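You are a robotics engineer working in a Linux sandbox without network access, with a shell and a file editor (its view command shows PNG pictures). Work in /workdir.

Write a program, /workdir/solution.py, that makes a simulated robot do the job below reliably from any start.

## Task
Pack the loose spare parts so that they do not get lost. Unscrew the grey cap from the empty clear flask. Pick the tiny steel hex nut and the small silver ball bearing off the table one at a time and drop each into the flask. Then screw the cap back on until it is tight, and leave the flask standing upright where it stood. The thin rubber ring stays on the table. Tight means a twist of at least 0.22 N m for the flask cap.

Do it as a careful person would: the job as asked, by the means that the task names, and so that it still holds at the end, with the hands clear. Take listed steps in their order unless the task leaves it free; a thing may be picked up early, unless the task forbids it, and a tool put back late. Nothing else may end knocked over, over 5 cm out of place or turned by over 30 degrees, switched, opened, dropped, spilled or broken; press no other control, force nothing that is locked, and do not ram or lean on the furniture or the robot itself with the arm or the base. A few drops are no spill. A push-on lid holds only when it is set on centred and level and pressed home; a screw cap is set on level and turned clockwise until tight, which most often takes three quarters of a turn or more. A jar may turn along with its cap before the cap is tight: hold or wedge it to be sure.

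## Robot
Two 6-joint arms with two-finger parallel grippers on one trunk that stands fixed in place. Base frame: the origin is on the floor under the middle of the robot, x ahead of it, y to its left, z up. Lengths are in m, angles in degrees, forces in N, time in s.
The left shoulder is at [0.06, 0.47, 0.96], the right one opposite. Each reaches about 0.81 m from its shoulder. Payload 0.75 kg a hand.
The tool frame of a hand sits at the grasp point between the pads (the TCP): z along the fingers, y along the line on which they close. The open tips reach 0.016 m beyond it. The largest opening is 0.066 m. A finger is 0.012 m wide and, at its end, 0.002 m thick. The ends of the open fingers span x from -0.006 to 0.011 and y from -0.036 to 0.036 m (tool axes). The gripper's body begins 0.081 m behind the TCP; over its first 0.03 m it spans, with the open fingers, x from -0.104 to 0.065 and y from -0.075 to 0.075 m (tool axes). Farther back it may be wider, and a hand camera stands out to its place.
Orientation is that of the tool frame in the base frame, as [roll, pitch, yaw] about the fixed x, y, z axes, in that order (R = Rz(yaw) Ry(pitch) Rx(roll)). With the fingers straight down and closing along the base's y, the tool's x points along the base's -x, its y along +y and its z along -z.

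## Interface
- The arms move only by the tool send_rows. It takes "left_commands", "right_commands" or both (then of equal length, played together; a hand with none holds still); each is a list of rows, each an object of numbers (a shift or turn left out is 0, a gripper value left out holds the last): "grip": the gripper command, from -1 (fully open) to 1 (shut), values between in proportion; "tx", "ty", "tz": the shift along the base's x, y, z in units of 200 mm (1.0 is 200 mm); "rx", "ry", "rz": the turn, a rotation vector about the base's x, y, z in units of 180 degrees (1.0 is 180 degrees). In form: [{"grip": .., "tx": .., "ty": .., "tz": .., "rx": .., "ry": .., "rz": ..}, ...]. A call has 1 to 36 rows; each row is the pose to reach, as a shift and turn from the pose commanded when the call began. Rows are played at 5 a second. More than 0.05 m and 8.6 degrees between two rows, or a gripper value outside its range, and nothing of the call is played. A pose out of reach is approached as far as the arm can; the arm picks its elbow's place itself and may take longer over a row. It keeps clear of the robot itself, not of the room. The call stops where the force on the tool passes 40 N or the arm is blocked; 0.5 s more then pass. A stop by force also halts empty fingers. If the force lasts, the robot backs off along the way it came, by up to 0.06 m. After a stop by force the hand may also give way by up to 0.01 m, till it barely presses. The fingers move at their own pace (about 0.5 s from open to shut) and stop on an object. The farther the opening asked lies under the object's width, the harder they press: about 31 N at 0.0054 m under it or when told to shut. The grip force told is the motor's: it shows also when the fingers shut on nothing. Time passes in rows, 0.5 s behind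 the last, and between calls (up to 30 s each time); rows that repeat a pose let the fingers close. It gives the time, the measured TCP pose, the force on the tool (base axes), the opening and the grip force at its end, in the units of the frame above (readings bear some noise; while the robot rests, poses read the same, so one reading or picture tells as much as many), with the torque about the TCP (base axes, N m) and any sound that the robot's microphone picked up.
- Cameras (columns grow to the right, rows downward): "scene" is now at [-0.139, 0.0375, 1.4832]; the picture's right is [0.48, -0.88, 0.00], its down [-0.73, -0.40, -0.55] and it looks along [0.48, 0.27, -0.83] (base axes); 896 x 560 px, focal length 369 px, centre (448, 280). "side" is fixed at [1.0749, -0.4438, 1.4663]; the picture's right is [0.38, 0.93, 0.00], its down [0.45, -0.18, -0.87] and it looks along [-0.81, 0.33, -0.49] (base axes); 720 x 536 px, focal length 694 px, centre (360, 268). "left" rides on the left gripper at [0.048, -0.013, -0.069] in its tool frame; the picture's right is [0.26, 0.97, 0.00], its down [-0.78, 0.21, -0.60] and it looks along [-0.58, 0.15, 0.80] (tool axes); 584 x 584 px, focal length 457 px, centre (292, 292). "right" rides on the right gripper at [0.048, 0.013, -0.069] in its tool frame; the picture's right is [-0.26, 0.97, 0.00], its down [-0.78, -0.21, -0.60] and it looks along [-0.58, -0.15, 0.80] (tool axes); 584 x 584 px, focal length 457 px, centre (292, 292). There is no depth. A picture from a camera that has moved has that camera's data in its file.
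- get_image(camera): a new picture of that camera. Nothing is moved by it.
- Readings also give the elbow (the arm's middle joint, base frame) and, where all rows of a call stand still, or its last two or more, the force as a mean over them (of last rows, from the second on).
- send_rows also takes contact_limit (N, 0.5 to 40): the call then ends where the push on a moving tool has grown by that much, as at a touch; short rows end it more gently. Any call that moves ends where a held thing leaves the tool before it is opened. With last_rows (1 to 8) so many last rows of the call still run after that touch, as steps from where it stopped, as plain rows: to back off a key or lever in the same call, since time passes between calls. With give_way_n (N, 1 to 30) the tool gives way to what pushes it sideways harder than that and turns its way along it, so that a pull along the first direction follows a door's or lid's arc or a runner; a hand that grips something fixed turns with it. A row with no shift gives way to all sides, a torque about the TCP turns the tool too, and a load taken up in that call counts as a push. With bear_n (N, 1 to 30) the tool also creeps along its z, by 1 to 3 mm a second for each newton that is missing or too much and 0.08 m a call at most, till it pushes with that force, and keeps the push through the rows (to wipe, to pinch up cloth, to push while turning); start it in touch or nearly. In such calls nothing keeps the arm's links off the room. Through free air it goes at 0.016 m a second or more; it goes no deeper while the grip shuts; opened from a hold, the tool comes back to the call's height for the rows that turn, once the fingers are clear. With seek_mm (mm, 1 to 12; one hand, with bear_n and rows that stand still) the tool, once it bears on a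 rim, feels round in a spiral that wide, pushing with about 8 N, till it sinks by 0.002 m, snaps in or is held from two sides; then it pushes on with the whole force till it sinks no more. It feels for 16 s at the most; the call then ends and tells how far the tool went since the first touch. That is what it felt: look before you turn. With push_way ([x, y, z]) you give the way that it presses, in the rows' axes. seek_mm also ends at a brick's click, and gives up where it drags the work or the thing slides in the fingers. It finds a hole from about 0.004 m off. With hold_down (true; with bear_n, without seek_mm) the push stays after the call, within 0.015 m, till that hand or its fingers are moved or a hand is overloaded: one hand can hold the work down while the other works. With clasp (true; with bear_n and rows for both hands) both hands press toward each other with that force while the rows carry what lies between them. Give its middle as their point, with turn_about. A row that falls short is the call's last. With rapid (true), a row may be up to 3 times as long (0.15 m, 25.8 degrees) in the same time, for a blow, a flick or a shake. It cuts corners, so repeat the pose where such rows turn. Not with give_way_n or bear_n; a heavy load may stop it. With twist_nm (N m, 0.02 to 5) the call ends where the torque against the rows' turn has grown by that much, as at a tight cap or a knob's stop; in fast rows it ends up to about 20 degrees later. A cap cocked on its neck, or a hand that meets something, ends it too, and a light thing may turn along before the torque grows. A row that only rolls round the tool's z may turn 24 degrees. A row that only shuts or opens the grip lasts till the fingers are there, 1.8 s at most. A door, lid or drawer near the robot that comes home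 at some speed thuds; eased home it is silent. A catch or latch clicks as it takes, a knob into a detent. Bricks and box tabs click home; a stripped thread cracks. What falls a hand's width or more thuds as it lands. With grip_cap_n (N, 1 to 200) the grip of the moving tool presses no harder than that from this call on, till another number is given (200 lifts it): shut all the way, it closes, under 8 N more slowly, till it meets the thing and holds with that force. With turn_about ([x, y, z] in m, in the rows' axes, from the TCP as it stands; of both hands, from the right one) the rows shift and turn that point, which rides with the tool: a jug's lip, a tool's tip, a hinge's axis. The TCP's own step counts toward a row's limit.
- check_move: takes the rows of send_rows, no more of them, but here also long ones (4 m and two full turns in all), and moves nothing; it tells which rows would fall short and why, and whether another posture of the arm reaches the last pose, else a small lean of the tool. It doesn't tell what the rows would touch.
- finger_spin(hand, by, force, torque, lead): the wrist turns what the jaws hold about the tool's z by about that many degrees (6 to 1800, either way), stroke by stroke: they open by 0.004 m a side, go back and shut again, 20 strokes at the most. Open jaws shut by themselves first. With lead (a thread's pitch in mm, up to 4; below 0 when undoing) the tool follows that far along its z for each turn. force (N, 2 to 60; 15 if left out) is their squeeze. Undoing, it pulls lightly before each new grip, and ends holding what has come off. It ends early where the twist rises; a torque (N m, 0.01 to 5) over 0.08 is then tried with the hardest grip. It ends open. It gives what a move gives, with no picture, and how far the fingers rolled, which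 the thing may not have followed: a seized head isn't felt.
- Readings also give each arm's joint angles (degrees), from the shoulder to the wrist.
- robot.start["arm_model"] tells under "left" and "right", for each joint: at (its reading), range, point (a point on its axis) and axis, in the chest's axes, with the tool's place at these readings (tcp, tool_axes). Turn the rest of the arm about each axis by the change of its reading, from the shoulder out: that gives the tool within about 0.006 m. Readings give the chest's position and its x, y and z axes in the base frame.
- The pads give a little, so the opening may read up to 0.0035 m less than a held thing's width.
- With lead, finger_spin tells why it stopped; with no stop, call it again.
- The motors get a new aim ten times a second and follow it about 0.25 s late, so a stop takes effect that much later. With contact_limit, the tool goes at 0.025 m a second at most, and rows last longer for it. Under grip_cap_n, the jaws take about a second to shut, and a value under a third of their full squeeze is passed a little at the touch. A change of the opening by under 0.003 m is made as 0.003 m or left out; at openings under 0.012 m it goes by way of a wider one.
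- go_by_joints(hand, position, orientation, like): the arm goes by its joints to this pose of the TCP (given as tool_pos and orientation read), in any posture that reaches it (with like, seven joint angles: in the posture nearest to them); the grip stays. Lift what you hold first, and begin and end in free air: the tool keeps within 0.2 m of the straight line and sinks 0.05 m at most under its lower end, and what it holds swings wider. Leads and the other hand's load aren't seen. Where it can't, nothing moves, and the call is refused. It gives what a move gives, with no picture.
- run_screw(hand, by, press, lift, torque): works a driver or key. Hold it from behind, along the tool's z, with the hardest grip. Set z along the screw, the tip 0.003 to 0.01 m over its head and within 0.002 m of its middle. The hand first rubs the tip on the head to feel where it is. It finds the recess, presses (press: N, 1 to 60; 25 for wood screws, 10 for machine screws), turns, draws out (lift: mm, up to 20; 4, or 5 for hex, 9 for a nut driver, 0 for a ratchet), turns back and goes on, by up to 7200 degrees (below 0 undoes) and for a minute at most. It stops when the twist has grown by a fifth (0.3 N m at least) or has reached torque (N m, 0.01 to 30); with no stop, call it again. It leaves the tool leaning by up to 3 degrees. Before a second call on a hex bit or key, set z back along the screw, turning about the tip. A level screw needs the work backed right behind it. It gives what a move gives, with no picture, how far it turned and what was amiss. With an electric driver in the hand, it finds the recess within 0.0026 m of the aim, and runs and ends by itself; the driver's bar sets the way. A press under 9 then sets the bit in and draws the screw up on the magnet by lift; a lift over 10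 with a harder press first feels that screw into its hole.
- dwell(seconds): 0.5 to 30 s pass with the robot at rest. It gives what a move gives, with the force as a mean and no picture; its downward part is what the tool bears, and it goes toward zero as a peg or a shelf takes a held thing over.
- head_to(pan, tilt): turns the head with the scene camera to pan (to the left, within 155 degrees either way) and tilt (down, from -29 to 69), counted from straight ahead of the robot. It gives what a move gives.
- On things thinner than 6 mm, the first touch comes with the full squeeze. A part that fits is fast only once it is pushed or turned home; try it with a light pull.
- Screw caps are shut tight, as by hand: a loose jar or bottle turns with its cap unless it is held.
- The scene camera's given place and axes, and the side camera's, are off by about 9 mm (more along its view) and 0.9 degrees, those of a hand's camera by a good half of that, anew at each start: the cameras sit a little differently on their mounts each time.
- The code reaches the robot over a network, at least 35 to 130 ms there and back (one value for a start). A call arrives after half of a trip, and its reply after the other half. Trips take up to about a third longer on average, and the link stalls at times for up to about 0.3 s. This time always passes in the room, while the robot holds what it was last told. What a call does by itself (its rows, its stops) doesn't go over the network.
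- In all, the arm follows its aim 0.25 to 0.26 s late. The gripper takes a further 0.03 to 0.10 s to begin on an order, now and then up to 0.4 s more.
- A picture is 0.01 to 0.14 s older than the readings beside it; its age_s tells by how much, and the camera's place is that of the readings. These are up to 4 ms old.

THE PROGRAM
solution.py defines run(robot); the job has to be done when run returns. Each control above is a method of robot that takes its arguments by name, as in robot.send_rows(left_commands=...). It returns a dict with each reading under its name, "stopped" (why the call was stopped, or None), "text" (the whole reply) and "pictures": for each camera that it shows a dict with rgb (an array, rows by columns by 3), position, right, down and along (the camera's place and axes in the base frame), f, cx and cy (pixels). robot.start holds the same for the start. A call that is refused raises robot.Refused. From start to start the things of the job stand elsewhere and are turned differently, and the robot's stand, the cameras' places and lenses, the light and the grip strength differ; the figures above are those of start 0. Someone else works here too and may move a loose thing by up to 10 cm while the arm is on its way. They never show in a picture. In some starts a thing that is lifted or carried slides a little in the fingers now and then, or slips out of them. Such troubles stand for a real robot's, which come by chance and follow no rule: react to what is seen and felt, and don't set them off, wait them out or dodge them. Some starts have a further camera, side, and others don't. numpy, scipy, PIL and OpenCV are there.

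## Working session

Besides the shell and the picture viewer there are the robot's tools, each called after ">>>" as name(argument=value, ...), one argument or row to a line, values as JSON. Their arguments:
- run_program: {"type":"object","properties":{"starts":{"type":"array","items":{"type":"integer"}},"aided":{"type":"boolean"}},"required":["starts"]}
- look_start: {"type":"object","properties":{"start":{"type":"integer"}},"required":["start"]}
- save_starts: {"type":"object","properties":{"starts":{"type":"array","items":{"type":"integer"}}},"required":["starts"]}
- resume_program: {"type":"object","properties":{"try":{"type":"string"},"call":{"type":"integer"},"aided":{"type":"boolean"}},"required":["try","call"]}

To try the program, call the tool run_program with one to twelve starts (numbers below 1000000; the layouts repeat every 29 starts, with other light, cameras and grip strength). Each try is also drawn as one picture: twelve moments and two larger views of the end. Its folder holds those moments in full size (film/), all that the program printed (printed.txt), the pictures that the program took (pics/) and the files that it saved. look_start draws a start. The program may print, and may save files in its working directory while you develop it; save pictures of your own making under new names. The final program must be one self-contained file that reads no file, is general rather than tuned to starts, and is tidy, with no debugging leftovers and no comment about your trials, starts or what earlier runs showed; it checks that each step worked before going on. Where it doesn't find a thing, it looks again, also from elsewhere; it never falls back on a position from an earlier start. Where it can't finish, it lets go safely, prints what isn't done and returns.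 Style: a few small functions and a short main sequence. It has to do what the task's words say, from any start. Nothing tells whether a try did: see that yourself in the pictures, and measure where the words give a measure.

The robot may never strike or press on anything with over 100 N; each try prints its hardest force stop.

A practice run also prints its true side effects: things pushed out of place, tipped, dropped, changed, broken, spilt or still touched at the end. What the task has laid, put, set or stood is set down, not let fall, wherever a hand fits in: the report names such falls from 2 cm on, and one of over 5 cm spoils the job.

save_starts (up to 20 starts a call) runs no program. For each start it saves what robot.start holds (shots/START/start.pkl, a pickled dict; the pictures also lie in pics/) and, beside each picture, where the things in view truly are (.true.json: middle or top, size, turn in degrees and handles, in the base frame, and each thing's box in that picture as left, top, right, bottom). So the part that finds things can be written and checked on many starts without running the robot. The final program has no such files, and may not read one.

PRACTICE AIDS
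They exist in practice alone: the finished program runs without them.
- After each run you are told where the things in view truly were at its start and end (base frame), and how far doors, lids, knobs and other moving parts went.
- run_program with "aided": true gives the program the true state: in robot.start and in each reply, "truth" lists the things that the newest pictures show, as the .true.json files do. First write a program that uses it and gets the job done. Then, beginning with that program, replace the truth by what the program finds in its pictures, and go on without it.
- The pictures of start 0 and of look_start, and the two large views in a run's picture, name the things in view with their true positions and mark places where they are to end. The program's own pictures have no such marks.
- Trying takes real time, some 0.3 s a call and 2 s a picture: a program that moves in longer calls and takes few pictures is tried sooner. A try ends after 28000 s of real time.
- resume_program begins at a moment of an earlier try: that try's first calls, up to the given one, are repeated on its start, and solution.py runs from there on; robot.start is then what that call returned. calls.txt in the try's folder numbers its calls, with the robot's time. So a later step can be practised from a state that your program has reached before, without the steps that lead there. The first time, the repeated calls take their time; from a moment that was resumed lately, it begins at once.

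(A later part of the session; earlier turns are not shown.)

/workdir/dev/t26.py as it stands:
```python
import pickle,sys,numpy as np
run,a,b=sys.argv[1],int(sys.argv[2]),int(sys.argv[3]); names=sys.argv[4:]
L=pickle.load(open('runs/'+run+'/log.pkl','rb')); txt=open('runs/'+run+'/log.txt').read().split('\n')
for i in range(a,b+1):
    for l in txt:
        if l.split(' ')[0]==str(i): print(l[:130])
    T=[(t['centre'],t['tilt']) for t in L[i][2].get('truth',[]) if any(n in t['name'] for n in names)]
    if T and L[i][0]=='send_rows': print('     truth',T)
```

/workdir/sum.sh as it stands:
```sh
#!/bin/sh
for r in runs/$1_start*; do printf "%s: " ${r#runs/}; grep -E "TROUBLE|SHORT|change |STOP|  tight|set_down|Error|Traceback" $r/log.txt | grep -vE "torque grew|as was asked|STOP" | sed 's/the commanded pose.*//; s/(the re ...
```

>>> run_program(
  starts=[52,53,54,55,56,57,58,59,60,61,62,63],
  aided=true,
)

```text
start 52: the program ran to its end; ended at 352 s after 186 calls; force stops 0; side effects: none; picture: runs/025_start52/film.png
truly, at the start (base frame, m): water flask middle [0.502, 0.016, 0.887], turned -96.0 degrees; small ball bearing middle [0.478, 0.133, 0.804], turned 59.0 degrees; steel nut middle [0.636, -0.138, 0.802], turned 136.0 degrees; flask cap middle [0.502, 0.016, 0.959], turned -96.0 degrees
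truly, at the end (base frame, m): water flask middle [0.503, 0.012, 0.887], turned -98.0 degrees; small ball bearing middle [0.502, 0.018, 0.811], turned 28.0 degrees; steel nut middle [0.504, 0.008, 0.806], turned 175.0 degrees
The job is done.

start 53: the program ran to its end; ended at 546 s after 295 calls; force stops 0; side effects: none; picture: runs/025_start53/film.png
truly, at the start (base frame, m): water flask middle [0.413, 0.053, 0.887], turned 146.0 degrees; small ball bearing middle [0.397, 0.126, 0.804], turned -85.0 degrees; steel nut middle [0.542, -0.165, 0.802], turned 69.0 degrees; flask cap middle [0.413, 0.053, 0.959], turned 146.0 degrees
truly, at the end (base frame, m): water flask middle [0.412, 0.049, 0.887], turned 152.0 degrees; small ball bearing middle [0.414, 0.049, 0.808], turned -162.0 degrees; steel nut middle [0.417, 0.032, 0.809], turned -166.0 degrees
truly, parts that move: motor shaft turns from 0 (shut) to 360 (open) degrees: 0 at the start, 0 to 0 on the way, 0 at the end
the nut is not where it was; looking again
the right arm was stopped in row 7 (right hand): the held thing left the tool; the commanded pose is now the measured one; looking again
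The job is done.

start 54: the program ran to its end; ended at 439 s after 241 calls; force stops 0; side effects: none; picture: runs/025_start54/film.png
truly, at the start (base frame, m): water flask middle [0.494, 0.162, 0.887], turned 91.0 degrees; small ball bearing middle [0.344, 0.208, 0.804], turned 142.0 degrees; steel nut middle [0.61, -0.099, 0.802], turned 88.0 degrees; flask cap middle [0.494, 0.162, 0.959], turned 91.0 degrees
truly, at the end (base frame, m): water flask middle [0.491, 0.164, 0.887], turned 91.0 degrees; small ball bearing middle [0.49, 0.159, 0.808], turned -131.0 degrees; steel nut middle [0.49, 0.179, 0.806], turned 137.0 degrees; flask cap middle [0.491, 0.164, 0.96], turned 151.0 degrees
the bearing is not where it was; looking again
The job is done.

start 55: the program ran to its end; ended at 354 s after 185 calls; force stops 0; side effects: none; picture: runs/025_start55/film.png
truly, at the start (base frame, m): water flask middle [0.495, -0.039, 0.887], turned 71.0 degrees; small ball bearing middle [0.38, 0.103, 0.804], turned -78.0 degrees; steel nut middle [0.564, -0.165, 0.802], turned -160.0 degrees; flask cap middle [0.495, -0.039, 0.959], turned 71.0 degrees
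truly, at the end (base frame, m): water flask middle [0.492, -0.035, 0.887], turned 76.0 degrees; small ball bearing middle [0.488, -0.039, 0.811], turned 49.0 degrees; steel nut middle [0.493, -0.05, 0.806], turned -79.0 degrees
The job is done.

start 56: the program ran to its end; ended at 358 s after 186 calls; force stops 0; side effects: none; picture: runs/025_start56/film.png
truly, at the start (base frame, m): water flask middle [0.345, -0.059, 0.887], turned -75.0 degrees; small ball bearing middle [0.298, 0.024, 0.804], turned 138.0 degrees; steel nut middle [0.455, -0.206, 0.802], turned -42.0 degrees; flask cap middle [0.345, -0.059, 0.959], turned -75.0 degrees
truly, at the end (base frame, m): water flask middle [0.341, -0.052, 0.887], turned -75.0 degrees; small ball bearing middle [0.347, -0.052, 0.818], turned 28.0 degrees; steel nut middle [0.327, -0.052, 0.806], turned -47.0 degrees
The job is done.

start 57: the program ran to its end; ended at 685 s after 378 calls; force stops 1, the hardest at 40 N; side effects: none; picture: runs/025_start57/film.png
truly, at the start (base frame, m): water flask middle [0.428, -0.012, 0.887], turned -148.0 degrees; small ball bearing middle [0.484, 0.138, 0.804], turned -47.0 degrees; steel nut middle [0.521, -0.094, 0.802], turned -13.0 degrees; flask cap middle [0.428, -0.012, 0.959], turned -148.0 degrees
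truly, at the end (base frame, m): water flask middle [0.427, -0.01, 0.887], turned -145.0 degrees; small ball bearing middle [0.428, -0.015, 0.811], turned -171.0 degrees
the nut is not where it was; looking again
the nut is not in the left hand; looking again
the nut is not in the left hand; looking again
the nut is not in the left hand; looking again
The job is done.

start 58: the program ran to its end; ended at 711 s after 383 calls; force stops 0; side effects: none; picture: runs/025_start58/film.png
truly, at the start (base frame, m): water flask middle [0.466, 0.112, 0.887], turned -174.0 degrees; small ball bearing middle [0.399, 0.247, 0.804], turned -53.0 degrees; steel nut middle [0.592, 0.061, 0.802], turned 111.0 degrees; flask cap middle [0.466, 0.112, 0.959], turned -174.0 degrees
truly, at the end (base frame, m): water flask middle [0.466, 0.109, 0.887], turned -173.0 degrees; small ball bearing middle [0.466, 0.109, 0.808], turned -75.0 degrees; steel nut middle [0.461, 0.079, 0.805], turned 56.0 degrees; flask cap middle [0.466, 0.109, 0.96], turned -121.0 degrees
the left arm was stopped in row 12 (left hand): the held thing left the tool; the commanded pose is now the measured one; looking again
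the nut is not where it was; looking again
the nut is not where it was; looking again
the nut is not where it was; looking again
the nut is not where it was; looking again
Not done: pack the nut

start 59: the program ran to its end; ended at 463 s after 242 calls; force stops 0; side effects: none; picture: runs/025_start59/film.png
truly, at the start (base frame, m): water flask middle [0.361, -0.082, 0.887], turned -31.0 degrees; small ball bearing middle [0.439, 0.104, 0.804], turned -131.0 degrees; steel nut middle [0.474, -0.184, 0.802], turned -97.0 degrees; flask cap middle [0.361, -0.082, 0.959], turned -31.0 degrees; o-ring middle [0.525, -0.3, 0.801], turned -90.0 degrees
truly, at the end (base frame, m): water flask middle [0.359, -0.079, 0.887], turned -28.0 degrees; small ball bearing middle [0.364, -0.082, 0.808], turned 157.0 degrees; flask cap middle [0.359, -0.079, 0.96], turned 25.0 degrees
the nut is not where it was; looking again
The job is done.

start 60: the program ran to its end; ended at 358 s after 185 calls; force stops 0; side effects: none; picture: runs/025_start60/film.png
truly, at the start (base frame, m): water flask middle [0.486, 0.02, 0.887], turned -140.0 degrees; small ball bearing middle [0.422, 0.181, 0.804], turned -90.0 degrees; steel nut middle [0.616, -0.118, 0.802], turned 68.0 degrees; flask cap middle [0.486, 0.02, 0.959], turned -140.0 degrees
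truly, at the end (base frame, m): water flask middle [0.48, 0.028, 0.887], turned -131.0 degrees; small ball bearing middle [0.479, 0.028, 0.811], turned -111.0 degrees
The job is done.

start 61: the program ran to its end; ended at 368 s after 195 calls; force stops 1, the hardest at 40 N; side effects: none; picture: runs/025_start61/film.png
truly, at the start (base frame, m): water flask middle [0.305, 0.009, 0.887], turned 33.0 degrees; small ball bearing middle [0.321, 0.111, 0.804], turned -81.0 degrees; steel nut middle [0.419, -0.213, 0.802], turned 40.0 degrees; flask cap middle [0.305, 0.009, 0.959], turned 33.0 degrees; o-ring middle [0.486, -0.25, 0.801], turned -90.0 degrees
truly, at the end (base frame, m): water flask middle [0.302, 0.014, 0.887], turned 33.0 degrees; small ball bearing middle [0.301, 0.009, 0.811], turned 42.0 degrees; steel nut middle [0.315, 0.02, 0.806], turned 100.0 degrees
The job is done.

start 62: the program ran to its end; ended at 422 s after 225 calls; force stops 1, the hardest at 40 N; side effects: none; picture: runs/025_start62/film.png
truly, at the start (base frame, m): water flask middle [0.263, 0.017, 0.887], turned 155.0 degrees; small ball bearing middle [0.278, 0.235, 0.804], turned 87.0 degrees; steel nut middle [0.35, -0.153, 0.802], turned -85.0 degrees; flask cap middle [0.263, 0.017, 0.959], turned 155.0 degrees; o-ring middle [0.53, -0.167, 0.801], turned -90.0 degrees
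truly, at the end (base frame, m): water flask middle [0.259, 0.011, 0.887], turned 160.0 degrees; small ball bearing middle [0.258, 0.013, 0.812], turned 97.0 degrees; steel nut middle [0.256, 0.018, 0.806], turned 162.0 degrees
the nut is not where it was; looking again
The job is done.

start 63: the program ran to its end; ended at 370 s after 193 calls; force stops 0; side effects: none; picture: runs/025_start63/film.png
truly, at the start (base frame, m): water flask middle [0.604, -0.107, 0.887], turned -172.0 degrees; small ball bearing middle [0.512, 0.113, 0.804], turned -37.0 degrees; steel nut middle [0.659, -0.201, 0.802], turned 126.0 degrees; flask cap middle [0.604, -0.107, 0.959], turned -172.0 degrees
truly, at the end (base frame, m): water flask middle [0.607, -0.112, 0.887], turned -173.0 degrees; small ball bearing middle [0.604, -0.114, 0.811], turned 4.0 degrees; steel nut middle [0.601, -0.125, 0.806], turned -32.0 degrees
The job is done.
```

```bash
cd /workdir; ./sum.sh 025
```

```text
025_start52: 52 sd 2.0;68 sd -0.6;94 ch 0.613;118 ch 0.706;176 tw -0.50;182 sd -0.8;
025_start53: 52 sd 16.7;81 sd -0.5;91 !! the nut is not where it was;142 !! the right arm row 7 (right hand): the held thing left the tool; ;202 ch 0.544;228 ch 0.573;285 tw -0.49;291 sd -1.0;
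025_start54: 51 sd -1.6;70 sd -1.7;95 ch 0.520;100 !! the bearing is not where it was;162 ch 1.120;231 tw -0.36;237 sd -4.4;
025_start55: 53 sd -0.7;70 sd -0.4;96 ch 0.388;116 ch 0.531;174 tw -0.50;181 sd -1.6;
025_start56: 53 sd -0.0;73 sd -1.5;101 ch 0.625;124 ch 0.939;176 tw -0.49;182 sd -2.9;
025_start57: 53 sd 0.2;72 sd -0.8;82 !! the nut is not where it was;125 !! no hand has room for the nut at [ 0.42 -0.09 0.8 ];132 !! the nut is not in the left hand;175 !! no hand has room for the nut at [ 0.43 -0.09 0.8 ];182 !! the nut is not in the left hand;183 !! the left arm row 1 (left hand): 40 N ;226 !! no hand has room for the nut at [ 0.43 -0.09 0.8 ];233 !! the nut is not in the left hand;276 !! no hand has room for the nut at [ 0.43 -0.09 0.8 ];295 ch 0.487;319 ch 0.921;368 tw -0.46;374 sd 0.8;
025_start58: 49 !! the right arm row 4 (right hand): the held thing left the tool; ;54 sd 0.3;69 sd -2.6;87 !! the left arm row 12 (left hand): the held thing left the tool; ;129 !! the nut is not where it was;172 !! the nut is not where it was;215 !! the nut is not where it was;258 !! the nut is not where it was;318 ch 0.897;333 sd 0.2;373 tw -0.46;379 sd -2.8;
025_start59: 53 sd -0.1;73 sd 0.5;83 !! the nut is not where it was;144 ch 0.499;167 ch 1.054;219 tw -0.45;226 sd 10.4;
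025_start60: 41 SHORT out of reach, approached as far as the arm can: row 13 (row 13: the arm can't take that pose from t;52 sd 1.3;70 sd -0.6;96 ch 0.505;121 ch 0.908;175 tw -0.45;181 sd -1.7;
025_start61: 51 sd 0.1;70 sd -0.8;84 !! the right arm row 1 (right hand): 40 N ;98 ch 0.353;123 ch 0.562;185 tw -0.46;191 sd 0.8;
025_start62: 53 sd -0.3;72 sd -1.1;82 !! the nut is not where it was;143 ch 0.357;150 !! the left arm row 1 (left hand): 40 N ;165 ch 0.569;215 tw -0.45;221 sd -1.8;
025_start63: 54 sd 1.8;69 sd -0.5;95 ch 0.648;118 ch 0.873;183 tw -0.46;189 sd -4.1;
```

```bash
cd /workdir; python3 dev/t26.py 025_start58 76 90 nut | cut -c1-130; grep -E "search (nut|flask|ring)|pin . nut|plan nut" runs/025_start58/log.txt | cut -c1-110; echo; python3 dev/t26.py 025_start57 123 134 nut | cut -c1-130;  grep -E "search (nut|flask)|pin . nut|plan nut|askew" runs/025_start57/log.txt | cut -c1-110; python3 dev/t26.py 025_start53 136 144 nut | cut -c1-130
```

```text
     truth [([0.592, 0.061, 0.802], 0)]
77   pin l nut [0.5855 0.0592 0.7989] 0.61 off [-6.5 -1.8 -1.1] tilt 0
77   askew -30
77 plan nut left [ 30. -30.]
78   line [3.1 0.4 1.6] l [0.5839 0.0714 0.837 ] w 0.0301 F [-24.5  12.8   1.6] tw 0.03 q7 -47
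     truth [([0.592, 0.061, 0.802], 0)]
79   pin l nut [0.5836 0.0623 0.8001] 0.53 off [-8.4  1.3  0.1] tilt 0
     truth [([0.592, 0.061, 0.802], 0)]
81   settle [-0.3 -0.3 -0.4]
     truth [([0.592, 0.061, 0.802], 0)]
82   line [ 3.  -0.3  3.9] l [0.5865 0.0622 0.8189] w 0.0301 F [-18.5  11.8   3.3] tw -0.06 q7 -47
     truth [([0.592, 0.061, 0.802], 0)]
83   grip 0.014 l [0.586  0.0617 0.8165] w 0.0140 F [-11.4   6.5   3. ] tw 0.05 q7 -47
     truth [([0.592, 0.061, 0.802], 0)]
84   grip 0.008 l [0.5862 0.0621 0.8166] w 0.0095 F [-22.2  13.4   2. ] tw -0.01 q7 -47
     truth [([0.593, 0.062, 0.803], 0)]
85   grip 0.000 l [0.5863 0.0612 0.8165] w 0.0092 F [-4.3  3.7  3.2] tw -0.05 q7 -47
     truth [([0.593, 0.061, 0.803], 0)]
86   line [ 1.4 -0.6 -0.3] l [0.5808 0.077  0.8463] w 0.0092 F [ 26.8 -15.5  -5. ] tw 0.02 q7 -48
86 plan nut left [0. 0.]
     truth [([0.587, 0.076, 0.832], 0)]
87   STOP stopped in row 12 (left hand): the held thing left the tool; the commanded pose is now the measured one
87    heard: thud
87 !! TROUBLE the left arm was stopped in row 12 (left hand): the held thing left the tool; the commanded pose is now the measured
87 ==recover
87 ==withdraw left
     truth [([0.461, 0.081, 0.805], 90)]
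88   grip 0.030 l [0.4282 0.078  1.0415] w 0.0301 F [-8.6  8.8 -7. ] tw -0.02 q7 -17
     truth [([0.461, 0.081, 0.805], 90)]
89 ==withdraw right
     truth [([0.461, 0.081, 0.805], 90)]
90   grip 0.066 r [ 0.2636 -0.4693  1.141 ] w 0.0659 F [-1.6  0.  -1.4] tw -0.00 q7 -1
     truth [([0.461, 0.081, 0.805], 90)]
40 search ring [ 0.5716 -0.0828  0.8   ] 0.51 off [-8.4 -1.8  0. ] tilt 0
40 search nut [0.5848 0.06   0.8   ] 0.26 off [-7.2 -1.   0. ] tilt 0
75 plan nut left [30.  0.]
77   pin l nut [0.5855 0.0592 0.7989] 0.61 off [-6.5 -1.8 -1.1] tilt 0
77 plan nut left [ 30. -30.]
79   pin l nut [0.5836 0.0623 0.8001] 0.53 off [-8.4  1.3  0.1] tilt 0
86 plan nut left [0. 0.]
127 search flask [0.358  0.1116 0.8   ] 0.61 off [-6.  -0.4  0. ] tilt 0
127 search ring [ 0.5728 -0.0828  0.8   ] 0.52 off [-7.2 -1.8  0. ] tilt 0
127 search nut [0.4552 0.0804 0.8   ] 0.28 off [-5.8 -0.6  0. ] tilt 90
127 plan nut right [40. 30.]
129   pin r nut [0.4559 0.0784 0.802 ] 0.22 off [-5.1 -2.6  2. ] tilt 90
170 search flask [0.3568 0.1116 0.8   ] 0.57 off [-7.2 -0.4  0. ] tilt 0
170 search ring [ 0.5704 -0.0828  0.8   ] 0.49 off [-9.6 -1.8  0. ] tilt 0
170 search nut [0.4552 0.0804 0.8   ] 0.34 off [-5.8 -0.6  0. ] tilt 90
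170 plan nut right [40. 30.]
172   pin r nut [0.4557 0.0791 0.8017] 0.22 off [-5.3 -1.9  1.7] tilt 90
213 search flask [0.3544 0.108  0.8   ] 0.49 off [-9.6 -4.   0. ] tilt 0
213 search ring [ 0.5716 -0.0828  0.8   ] 0.51 off [-8.4 -1.8  0. ] tilt 0
213 search nut [0.454  0.0804 0.8   ] 0.23 off [-7.  -0.6  0. ] tilt 90
213 plan nut right [40. 30.]
215   pin r nut [0.4557 0.0785 0.8021] 0.22 off [-5.3 -2.5  2.1] tilt 90
256 search flask [0.358  0.1116 0.8   ] 0.61 off [-6.  -0.4  0. ] tilt 0
256 search ring [ 0.5716 -0.0828  0.8   ] 0.53 off [-8.4 -1.8  0. ] tilt 0
256 search nut [0.4552 0.0804 0.8   ] 0.33 off [-5.8 -0.6  0. ] tilt 90
256 plan nut right [40. 30.]
258   pin r nut [0.4564 0.0786 0.8019] 0.23 off [-4.6 -2.4  1.9] tilt 90
299 search flask [0.3568 0.1116 0.8   ] 0.57 off [-7.2 -0.4  0. ] tilt 0
299 search ring [ 0.5704 -0.0828  0.8   ] 0.48 off [-9.6 -1.8  0. ] tilt 0
299 search nut [0.4552 0.0804 0.8   ] 0.35 off [-5.8 -0.6  0. ] tilt 90

123 search cap [ 0.3172 -0.1128  0.941 ] 0.25 off [-133.8  111.2  141. ] tilt 0
123 search flask [ 0.3508 -0.102   0.8   ] 0.61 off [-3.2  0.   0. ] tilt 0
123 search cap [ 0.4504 -0.2256  0.8   ] 0.77 off [-0.6 -1.6  0. ] tilt 0
123 search bearing [0.4828 0.1368 0.8   ] 0.57 off [-1.2 -1.2  0. ] tilt 0
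123 search ring [ 0.5944 -0.1536  0.8   ] 0.47 off [-3.6 -3.6  0. ] tilt 0
123 search nut [ 0.4228 -0.0924  0.8   ] 0.23 off [-2.2 -3.4  0. ] tilt 0
123 ==pack nut
123 plan nut left [ 50. -30.]
     truth [([0.425, -0.089, 0.802], 0)]
     truth [([0.425, -0.089, 0.802], 0)]
125   pin l nut [ 0.4208 -0.0933  0.7987] 0.45 off [-4.2 -4.3 -1.3] tilt 0
125   askew -11
125 !! TROUBLE no hand has room for the nut at [ 0.42 -0.09  0.8 ]
126   line [ 0.5 -0.4 -0.2] l [ 0.4202 -0.0704  0.8278] w 0.0300 F [-12.1  13.2   5.8] tw 0.05 q7 -83
     truth [([0.425, -0.089, 0.802], 0)]
127   pin l nut [ 0.4219 -0.0973  0.7981] 0.45 off [-3.1 -8.3 -1.9] tilt 0
128   settle [-1.   0.1 -0.9]
     truth [([0.425, -0.089, 0.802], 0)]
129   line [ 5.  -0.3  7.2] l [ 0.4268 -0.0935  0.8185] w 0.0300 F [-12.2  18.3   9.2] tw -0.01 q7 -78
     truth [([0.425, -0.089, 0.802], 0)]
130   grip 0.014 l [ 0.4267 -0.094   0.8186] w 0.0140 F [-9.1 13.1  8.8] tw 0.08 q7 -78
     truth [([0.427, -0.088, 0.802], 0)]
131   grip 0.008 l [ 0.4259 -0.0952  0.8186] w 0.0078 F [-6.6  8.8  7.7] tw 0.06 q7 -79
     truth [([0.428, -0.089, 0.803], 10)]
132   grip 0.000 l [ 0.4248 -0.0956  0.8188] w 0.0000 F [-12.5  13.3   8. ] tw -0.07 q7 -78
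132 !! TROUBLE the nut is not in the left hand
132 ==recover
132 ==withdraw left
     truth [([0.43, -0.088, 0.802], 0)]
133   grip 0.030 l [ 0.4258 -0.096   0.8188] w 0.0300 F [-9.6 10.3  6.5] tw -0.07 q7 -78
     truth [([0.43, -0.088, 0.802], 0)]
134   line [-1.7 -1.2 -2.5] l [ 0.4225 -0.0663  0.8417] w 0.0300 F [ 14.7 -17.5  -8.4] tw 0.10 q7 -83
     truth [([0.43, -0.088, 0.802], 0)]
40 search nut [ 0.5188 -0.0972  0.8   ] 0.24 off [-2.2 -3.2  0. ] tilt 0
78 plan nut right [10.  0.]
80   pin r nut [ 0.5199 -0.0969  0.8003] 0.64 off [-1.1 -2.9  0.3] tilt 0
80   askew 8
80 plan nut right [10.  8.]
82   pin r nut [ 0.4599 -0.1598  0.7996] 0.00 off [ 34.9 -70.8  -0.4] tilt 0
123 search flask [ 0.3508 -0.102   0.8   ] 0.61 off [-3.2  0.   0. ] tilt 0
123 search nut [ 0.4228 -0.0924  0.8   ] 0.23 off [-2.2 -3.4  0. ] tilt 0
123 plan nut left [ 50. -30.]
125   pin l nut [ 0.4208 -0.0933  0.7987] 0.45 off [-4.2 -4.3 -1.3] tilt 0
125   askew -11
127   pin l nut [ 0.4219 -0.0973  0.7981] 0.45 off [-3.1 -8.3 -1.9] tilt 0
173 search flask [ 0.3496 -0.1056  0.8   ] 0.61 off [-4.4 -3.6  0. ] tilt 0
173 search nut [ 0.4276 -0.0912  0.8   ] 0.29 off [-2.4 -3.2  0. ] tilt 0
173 plan nut left [ 50. -30.]
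175   pin l nut [ 0.4256 -0.0922  0.7984] 0.48 off [-4.4 -4.2 -1.6] tilt 0
175   askew -11
177   pin l nut [ 0.4263 -0.0964  0.7983] 0.45 off [-3.7 -8.4 -1.7] tilt 0
224 search flask [ 0.3496 -0.1044  0.8   ] 0.51 off [-4.4 -2.4  0. ] tilt 0
224 search nut [ 0.4288 -0.0912  0.8   ] 0.28 off [-2.2 -4.2  0. ] tilt 0
224 plan nut left [ 50. -30.]
226   pin l nut [ 0.4268 -0.0906  0.799 ] 0.45 off [-4.2 -3.6 -1. ] tilt 0
226   askew -10
228   pin l nut [ 0.4273 -0.0955  0.7984] 0.46 off [-3.7 -8.5 -1.6] tilt 0
274 search flask [ 0.3508 -0.1032  0.8   ] 0.60 off [-3.2 -1.2  0. ] tilt 0
274 search nut [ 0.4324 -0.0888  0.8   ] 0.19 off [-2.6 -2.8  0. ] tilt 0
274 plan nut right [0. 0.]
276   pin r nut [ 0.4345 -0.0877  0.7997] 0.65 off [-0.5 -1.7 -0.3] tilt 0
276   askew -21
278   pin r nut [ 0.4349 -0.0875  0.7984] 0.52 off [-0.1 -1.5 -1.6] tilt 0
285 plan nut right [0. 0.]
136   pin r nut [ 0.6199 -0.2166  0.7994] 0.59 off [-1.1  2.4 -0.6] tilt 0
136   settle [ 0.4 -0.1 -0.6]
137   line [ 2.2 -0.8  4.8] r [ 0.6238 -0.2172  0.8192] w 0.0300 F [-21.4 -11.    7.5] tw 0.09 q7 25
     truth [([0.621, -0.219, 0.802], 0)]
138   grip 0.014 r [ 0.6255 -0.2183  0.8193] w 0.0144 F [-21.8 -11.3   5.5] tw -0.03 q7 24
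     truth [([0.621, -0.22, 0.802], 0)]
139   grip 0.008 r [ 0.6261 -0.2189  0.8193] w 0.0092 F [-15.5  -7.4   5.7] tw -0.08 q7 25
     truth [([0.621, -0.222, 0.803], 0)]
140   grip 0.000 r [ 0.6263 -0.2187  0.8193] w 0.0092 F [-15.9  -6.9   6.4] tw -0.06 q7 25
     truth [([0.622, -0.222, 0.803], 0)]
141   line [-0.5  0.8 -1.9] r [ 0.6135 -0.2194  0.8502] w 0.0092 F [22.1  9.6 -5.4] tw -0.03 q7 25
141 plan nut right [20.  0.]
     truth [([0.609, -0.223, 0.833], 0)]
142   STOP stopped in row 7 (right hand): the held thing left the tool; the commanded pose is now the measured one
142    heard: thud
142 !! TROUBLE the right arm was stopped in row 7 (right hand): the held thing left the tool; the commanded pose is now the measur
142 ==recover
142 ==withdraw left
     truth [([0.667, -0.177, 0.802], 0)]
143   grip 0.066 l [0.2688 0.4728 1.1401] w 0.0655 F [-2.2  0.3 -3. ] tw -0.01 q7 -0
     truth [([0.667, -0.177, 0.802], 0)]
144 ==withdraw right
     truth [([0.667, -0.177, 0.802], 0)]
```

```bash
cd /workdir; ls; ls dev runs; cat build.sh; wc -l dev/p*.py
```

```text
__pycache__
an1.py
brief.sh
build.sh
dev
m.py
pics
runs
shots
solution.py
start0
sum.sh
v
dev:
__pycache__
ba.py
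ba2.py
ba3.py
ba4.py
cal.py
cal2.py
chk.py
crops.py
design.py
fr.py
fr2.py
kin.py
metric.py
mkobs.py
motion.py
off.py
off2.py
p1_motion.py
p2_vision.py
p3_cal.py
p4_bench.py
p5_job.py
pics.py
sub.py
t1.py
t10.py
t11.py
t12.py
t13.py
t14.py
t15.py
t16.py
t17.py
t18.py
t19.py
t2.py
t20.py
t21.py
t22.py
t23.py
t24.py
t25.py
t26.py
t3.py
t4.py
t5.py
t6.py
t7.py
t8.py
t9.py
tracks.py
trailer.py
util.py
vision.py
x1.py
x2.py

runs:
003_start0
004_start0
004_start6
005_start0
006_start0
007_start0
008_start0
009_start0
010_start13
010_start19
010_start22
010_start4
010_start5
010_start9
011_start0
011_start4
012_start0
012_start4
013_start0
014_start0
015_start0
016_start1
016_start2
016_start3
016_start5
017_start2
018_start2
019_start10
019_start19
019_start2
019_start21
019_start5
019_start7
020_start21
021_start11
021_start12
021_start14
021_start15
021_start16
021_start17
021_start18
021_start20
021_start23
021_start24
021_start25
021_start8
022_start26
022_start27
022_start28
022_start29
022_start30
022_start32
022_start33
022_start35
022_start38
022_start42
022_start50
022_start51
023_start27
024_start1
024_start13
024_start2
024_start22
024_start3
024_start6
024_start7
024_start9
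025_start52
025_start53
025_start54
025_start55
025_start56
025_start57
025_start58
025_start59
025_start60
025_start61
025_start62
025_start63
#!/bin/sh
# ./build.sh [final | extra.py]
cd /workdir
if [ "$1" = final ]; then cat dev/p[0-9]_*.py > solution.py; else cat dev/p[0-9]_*.py dev/trailer.py $1 > solution.py; fi
python3 -m py_compile solution.py && wc -l solution.py
  278 dev/p1_motion.py
  163 dev/p2_vision.py
   73 dev/p3_cal.py
  139 dev/p4_bench.py
  313 dev/p5_job.py
   11 dev/pics.py
  977 total
```

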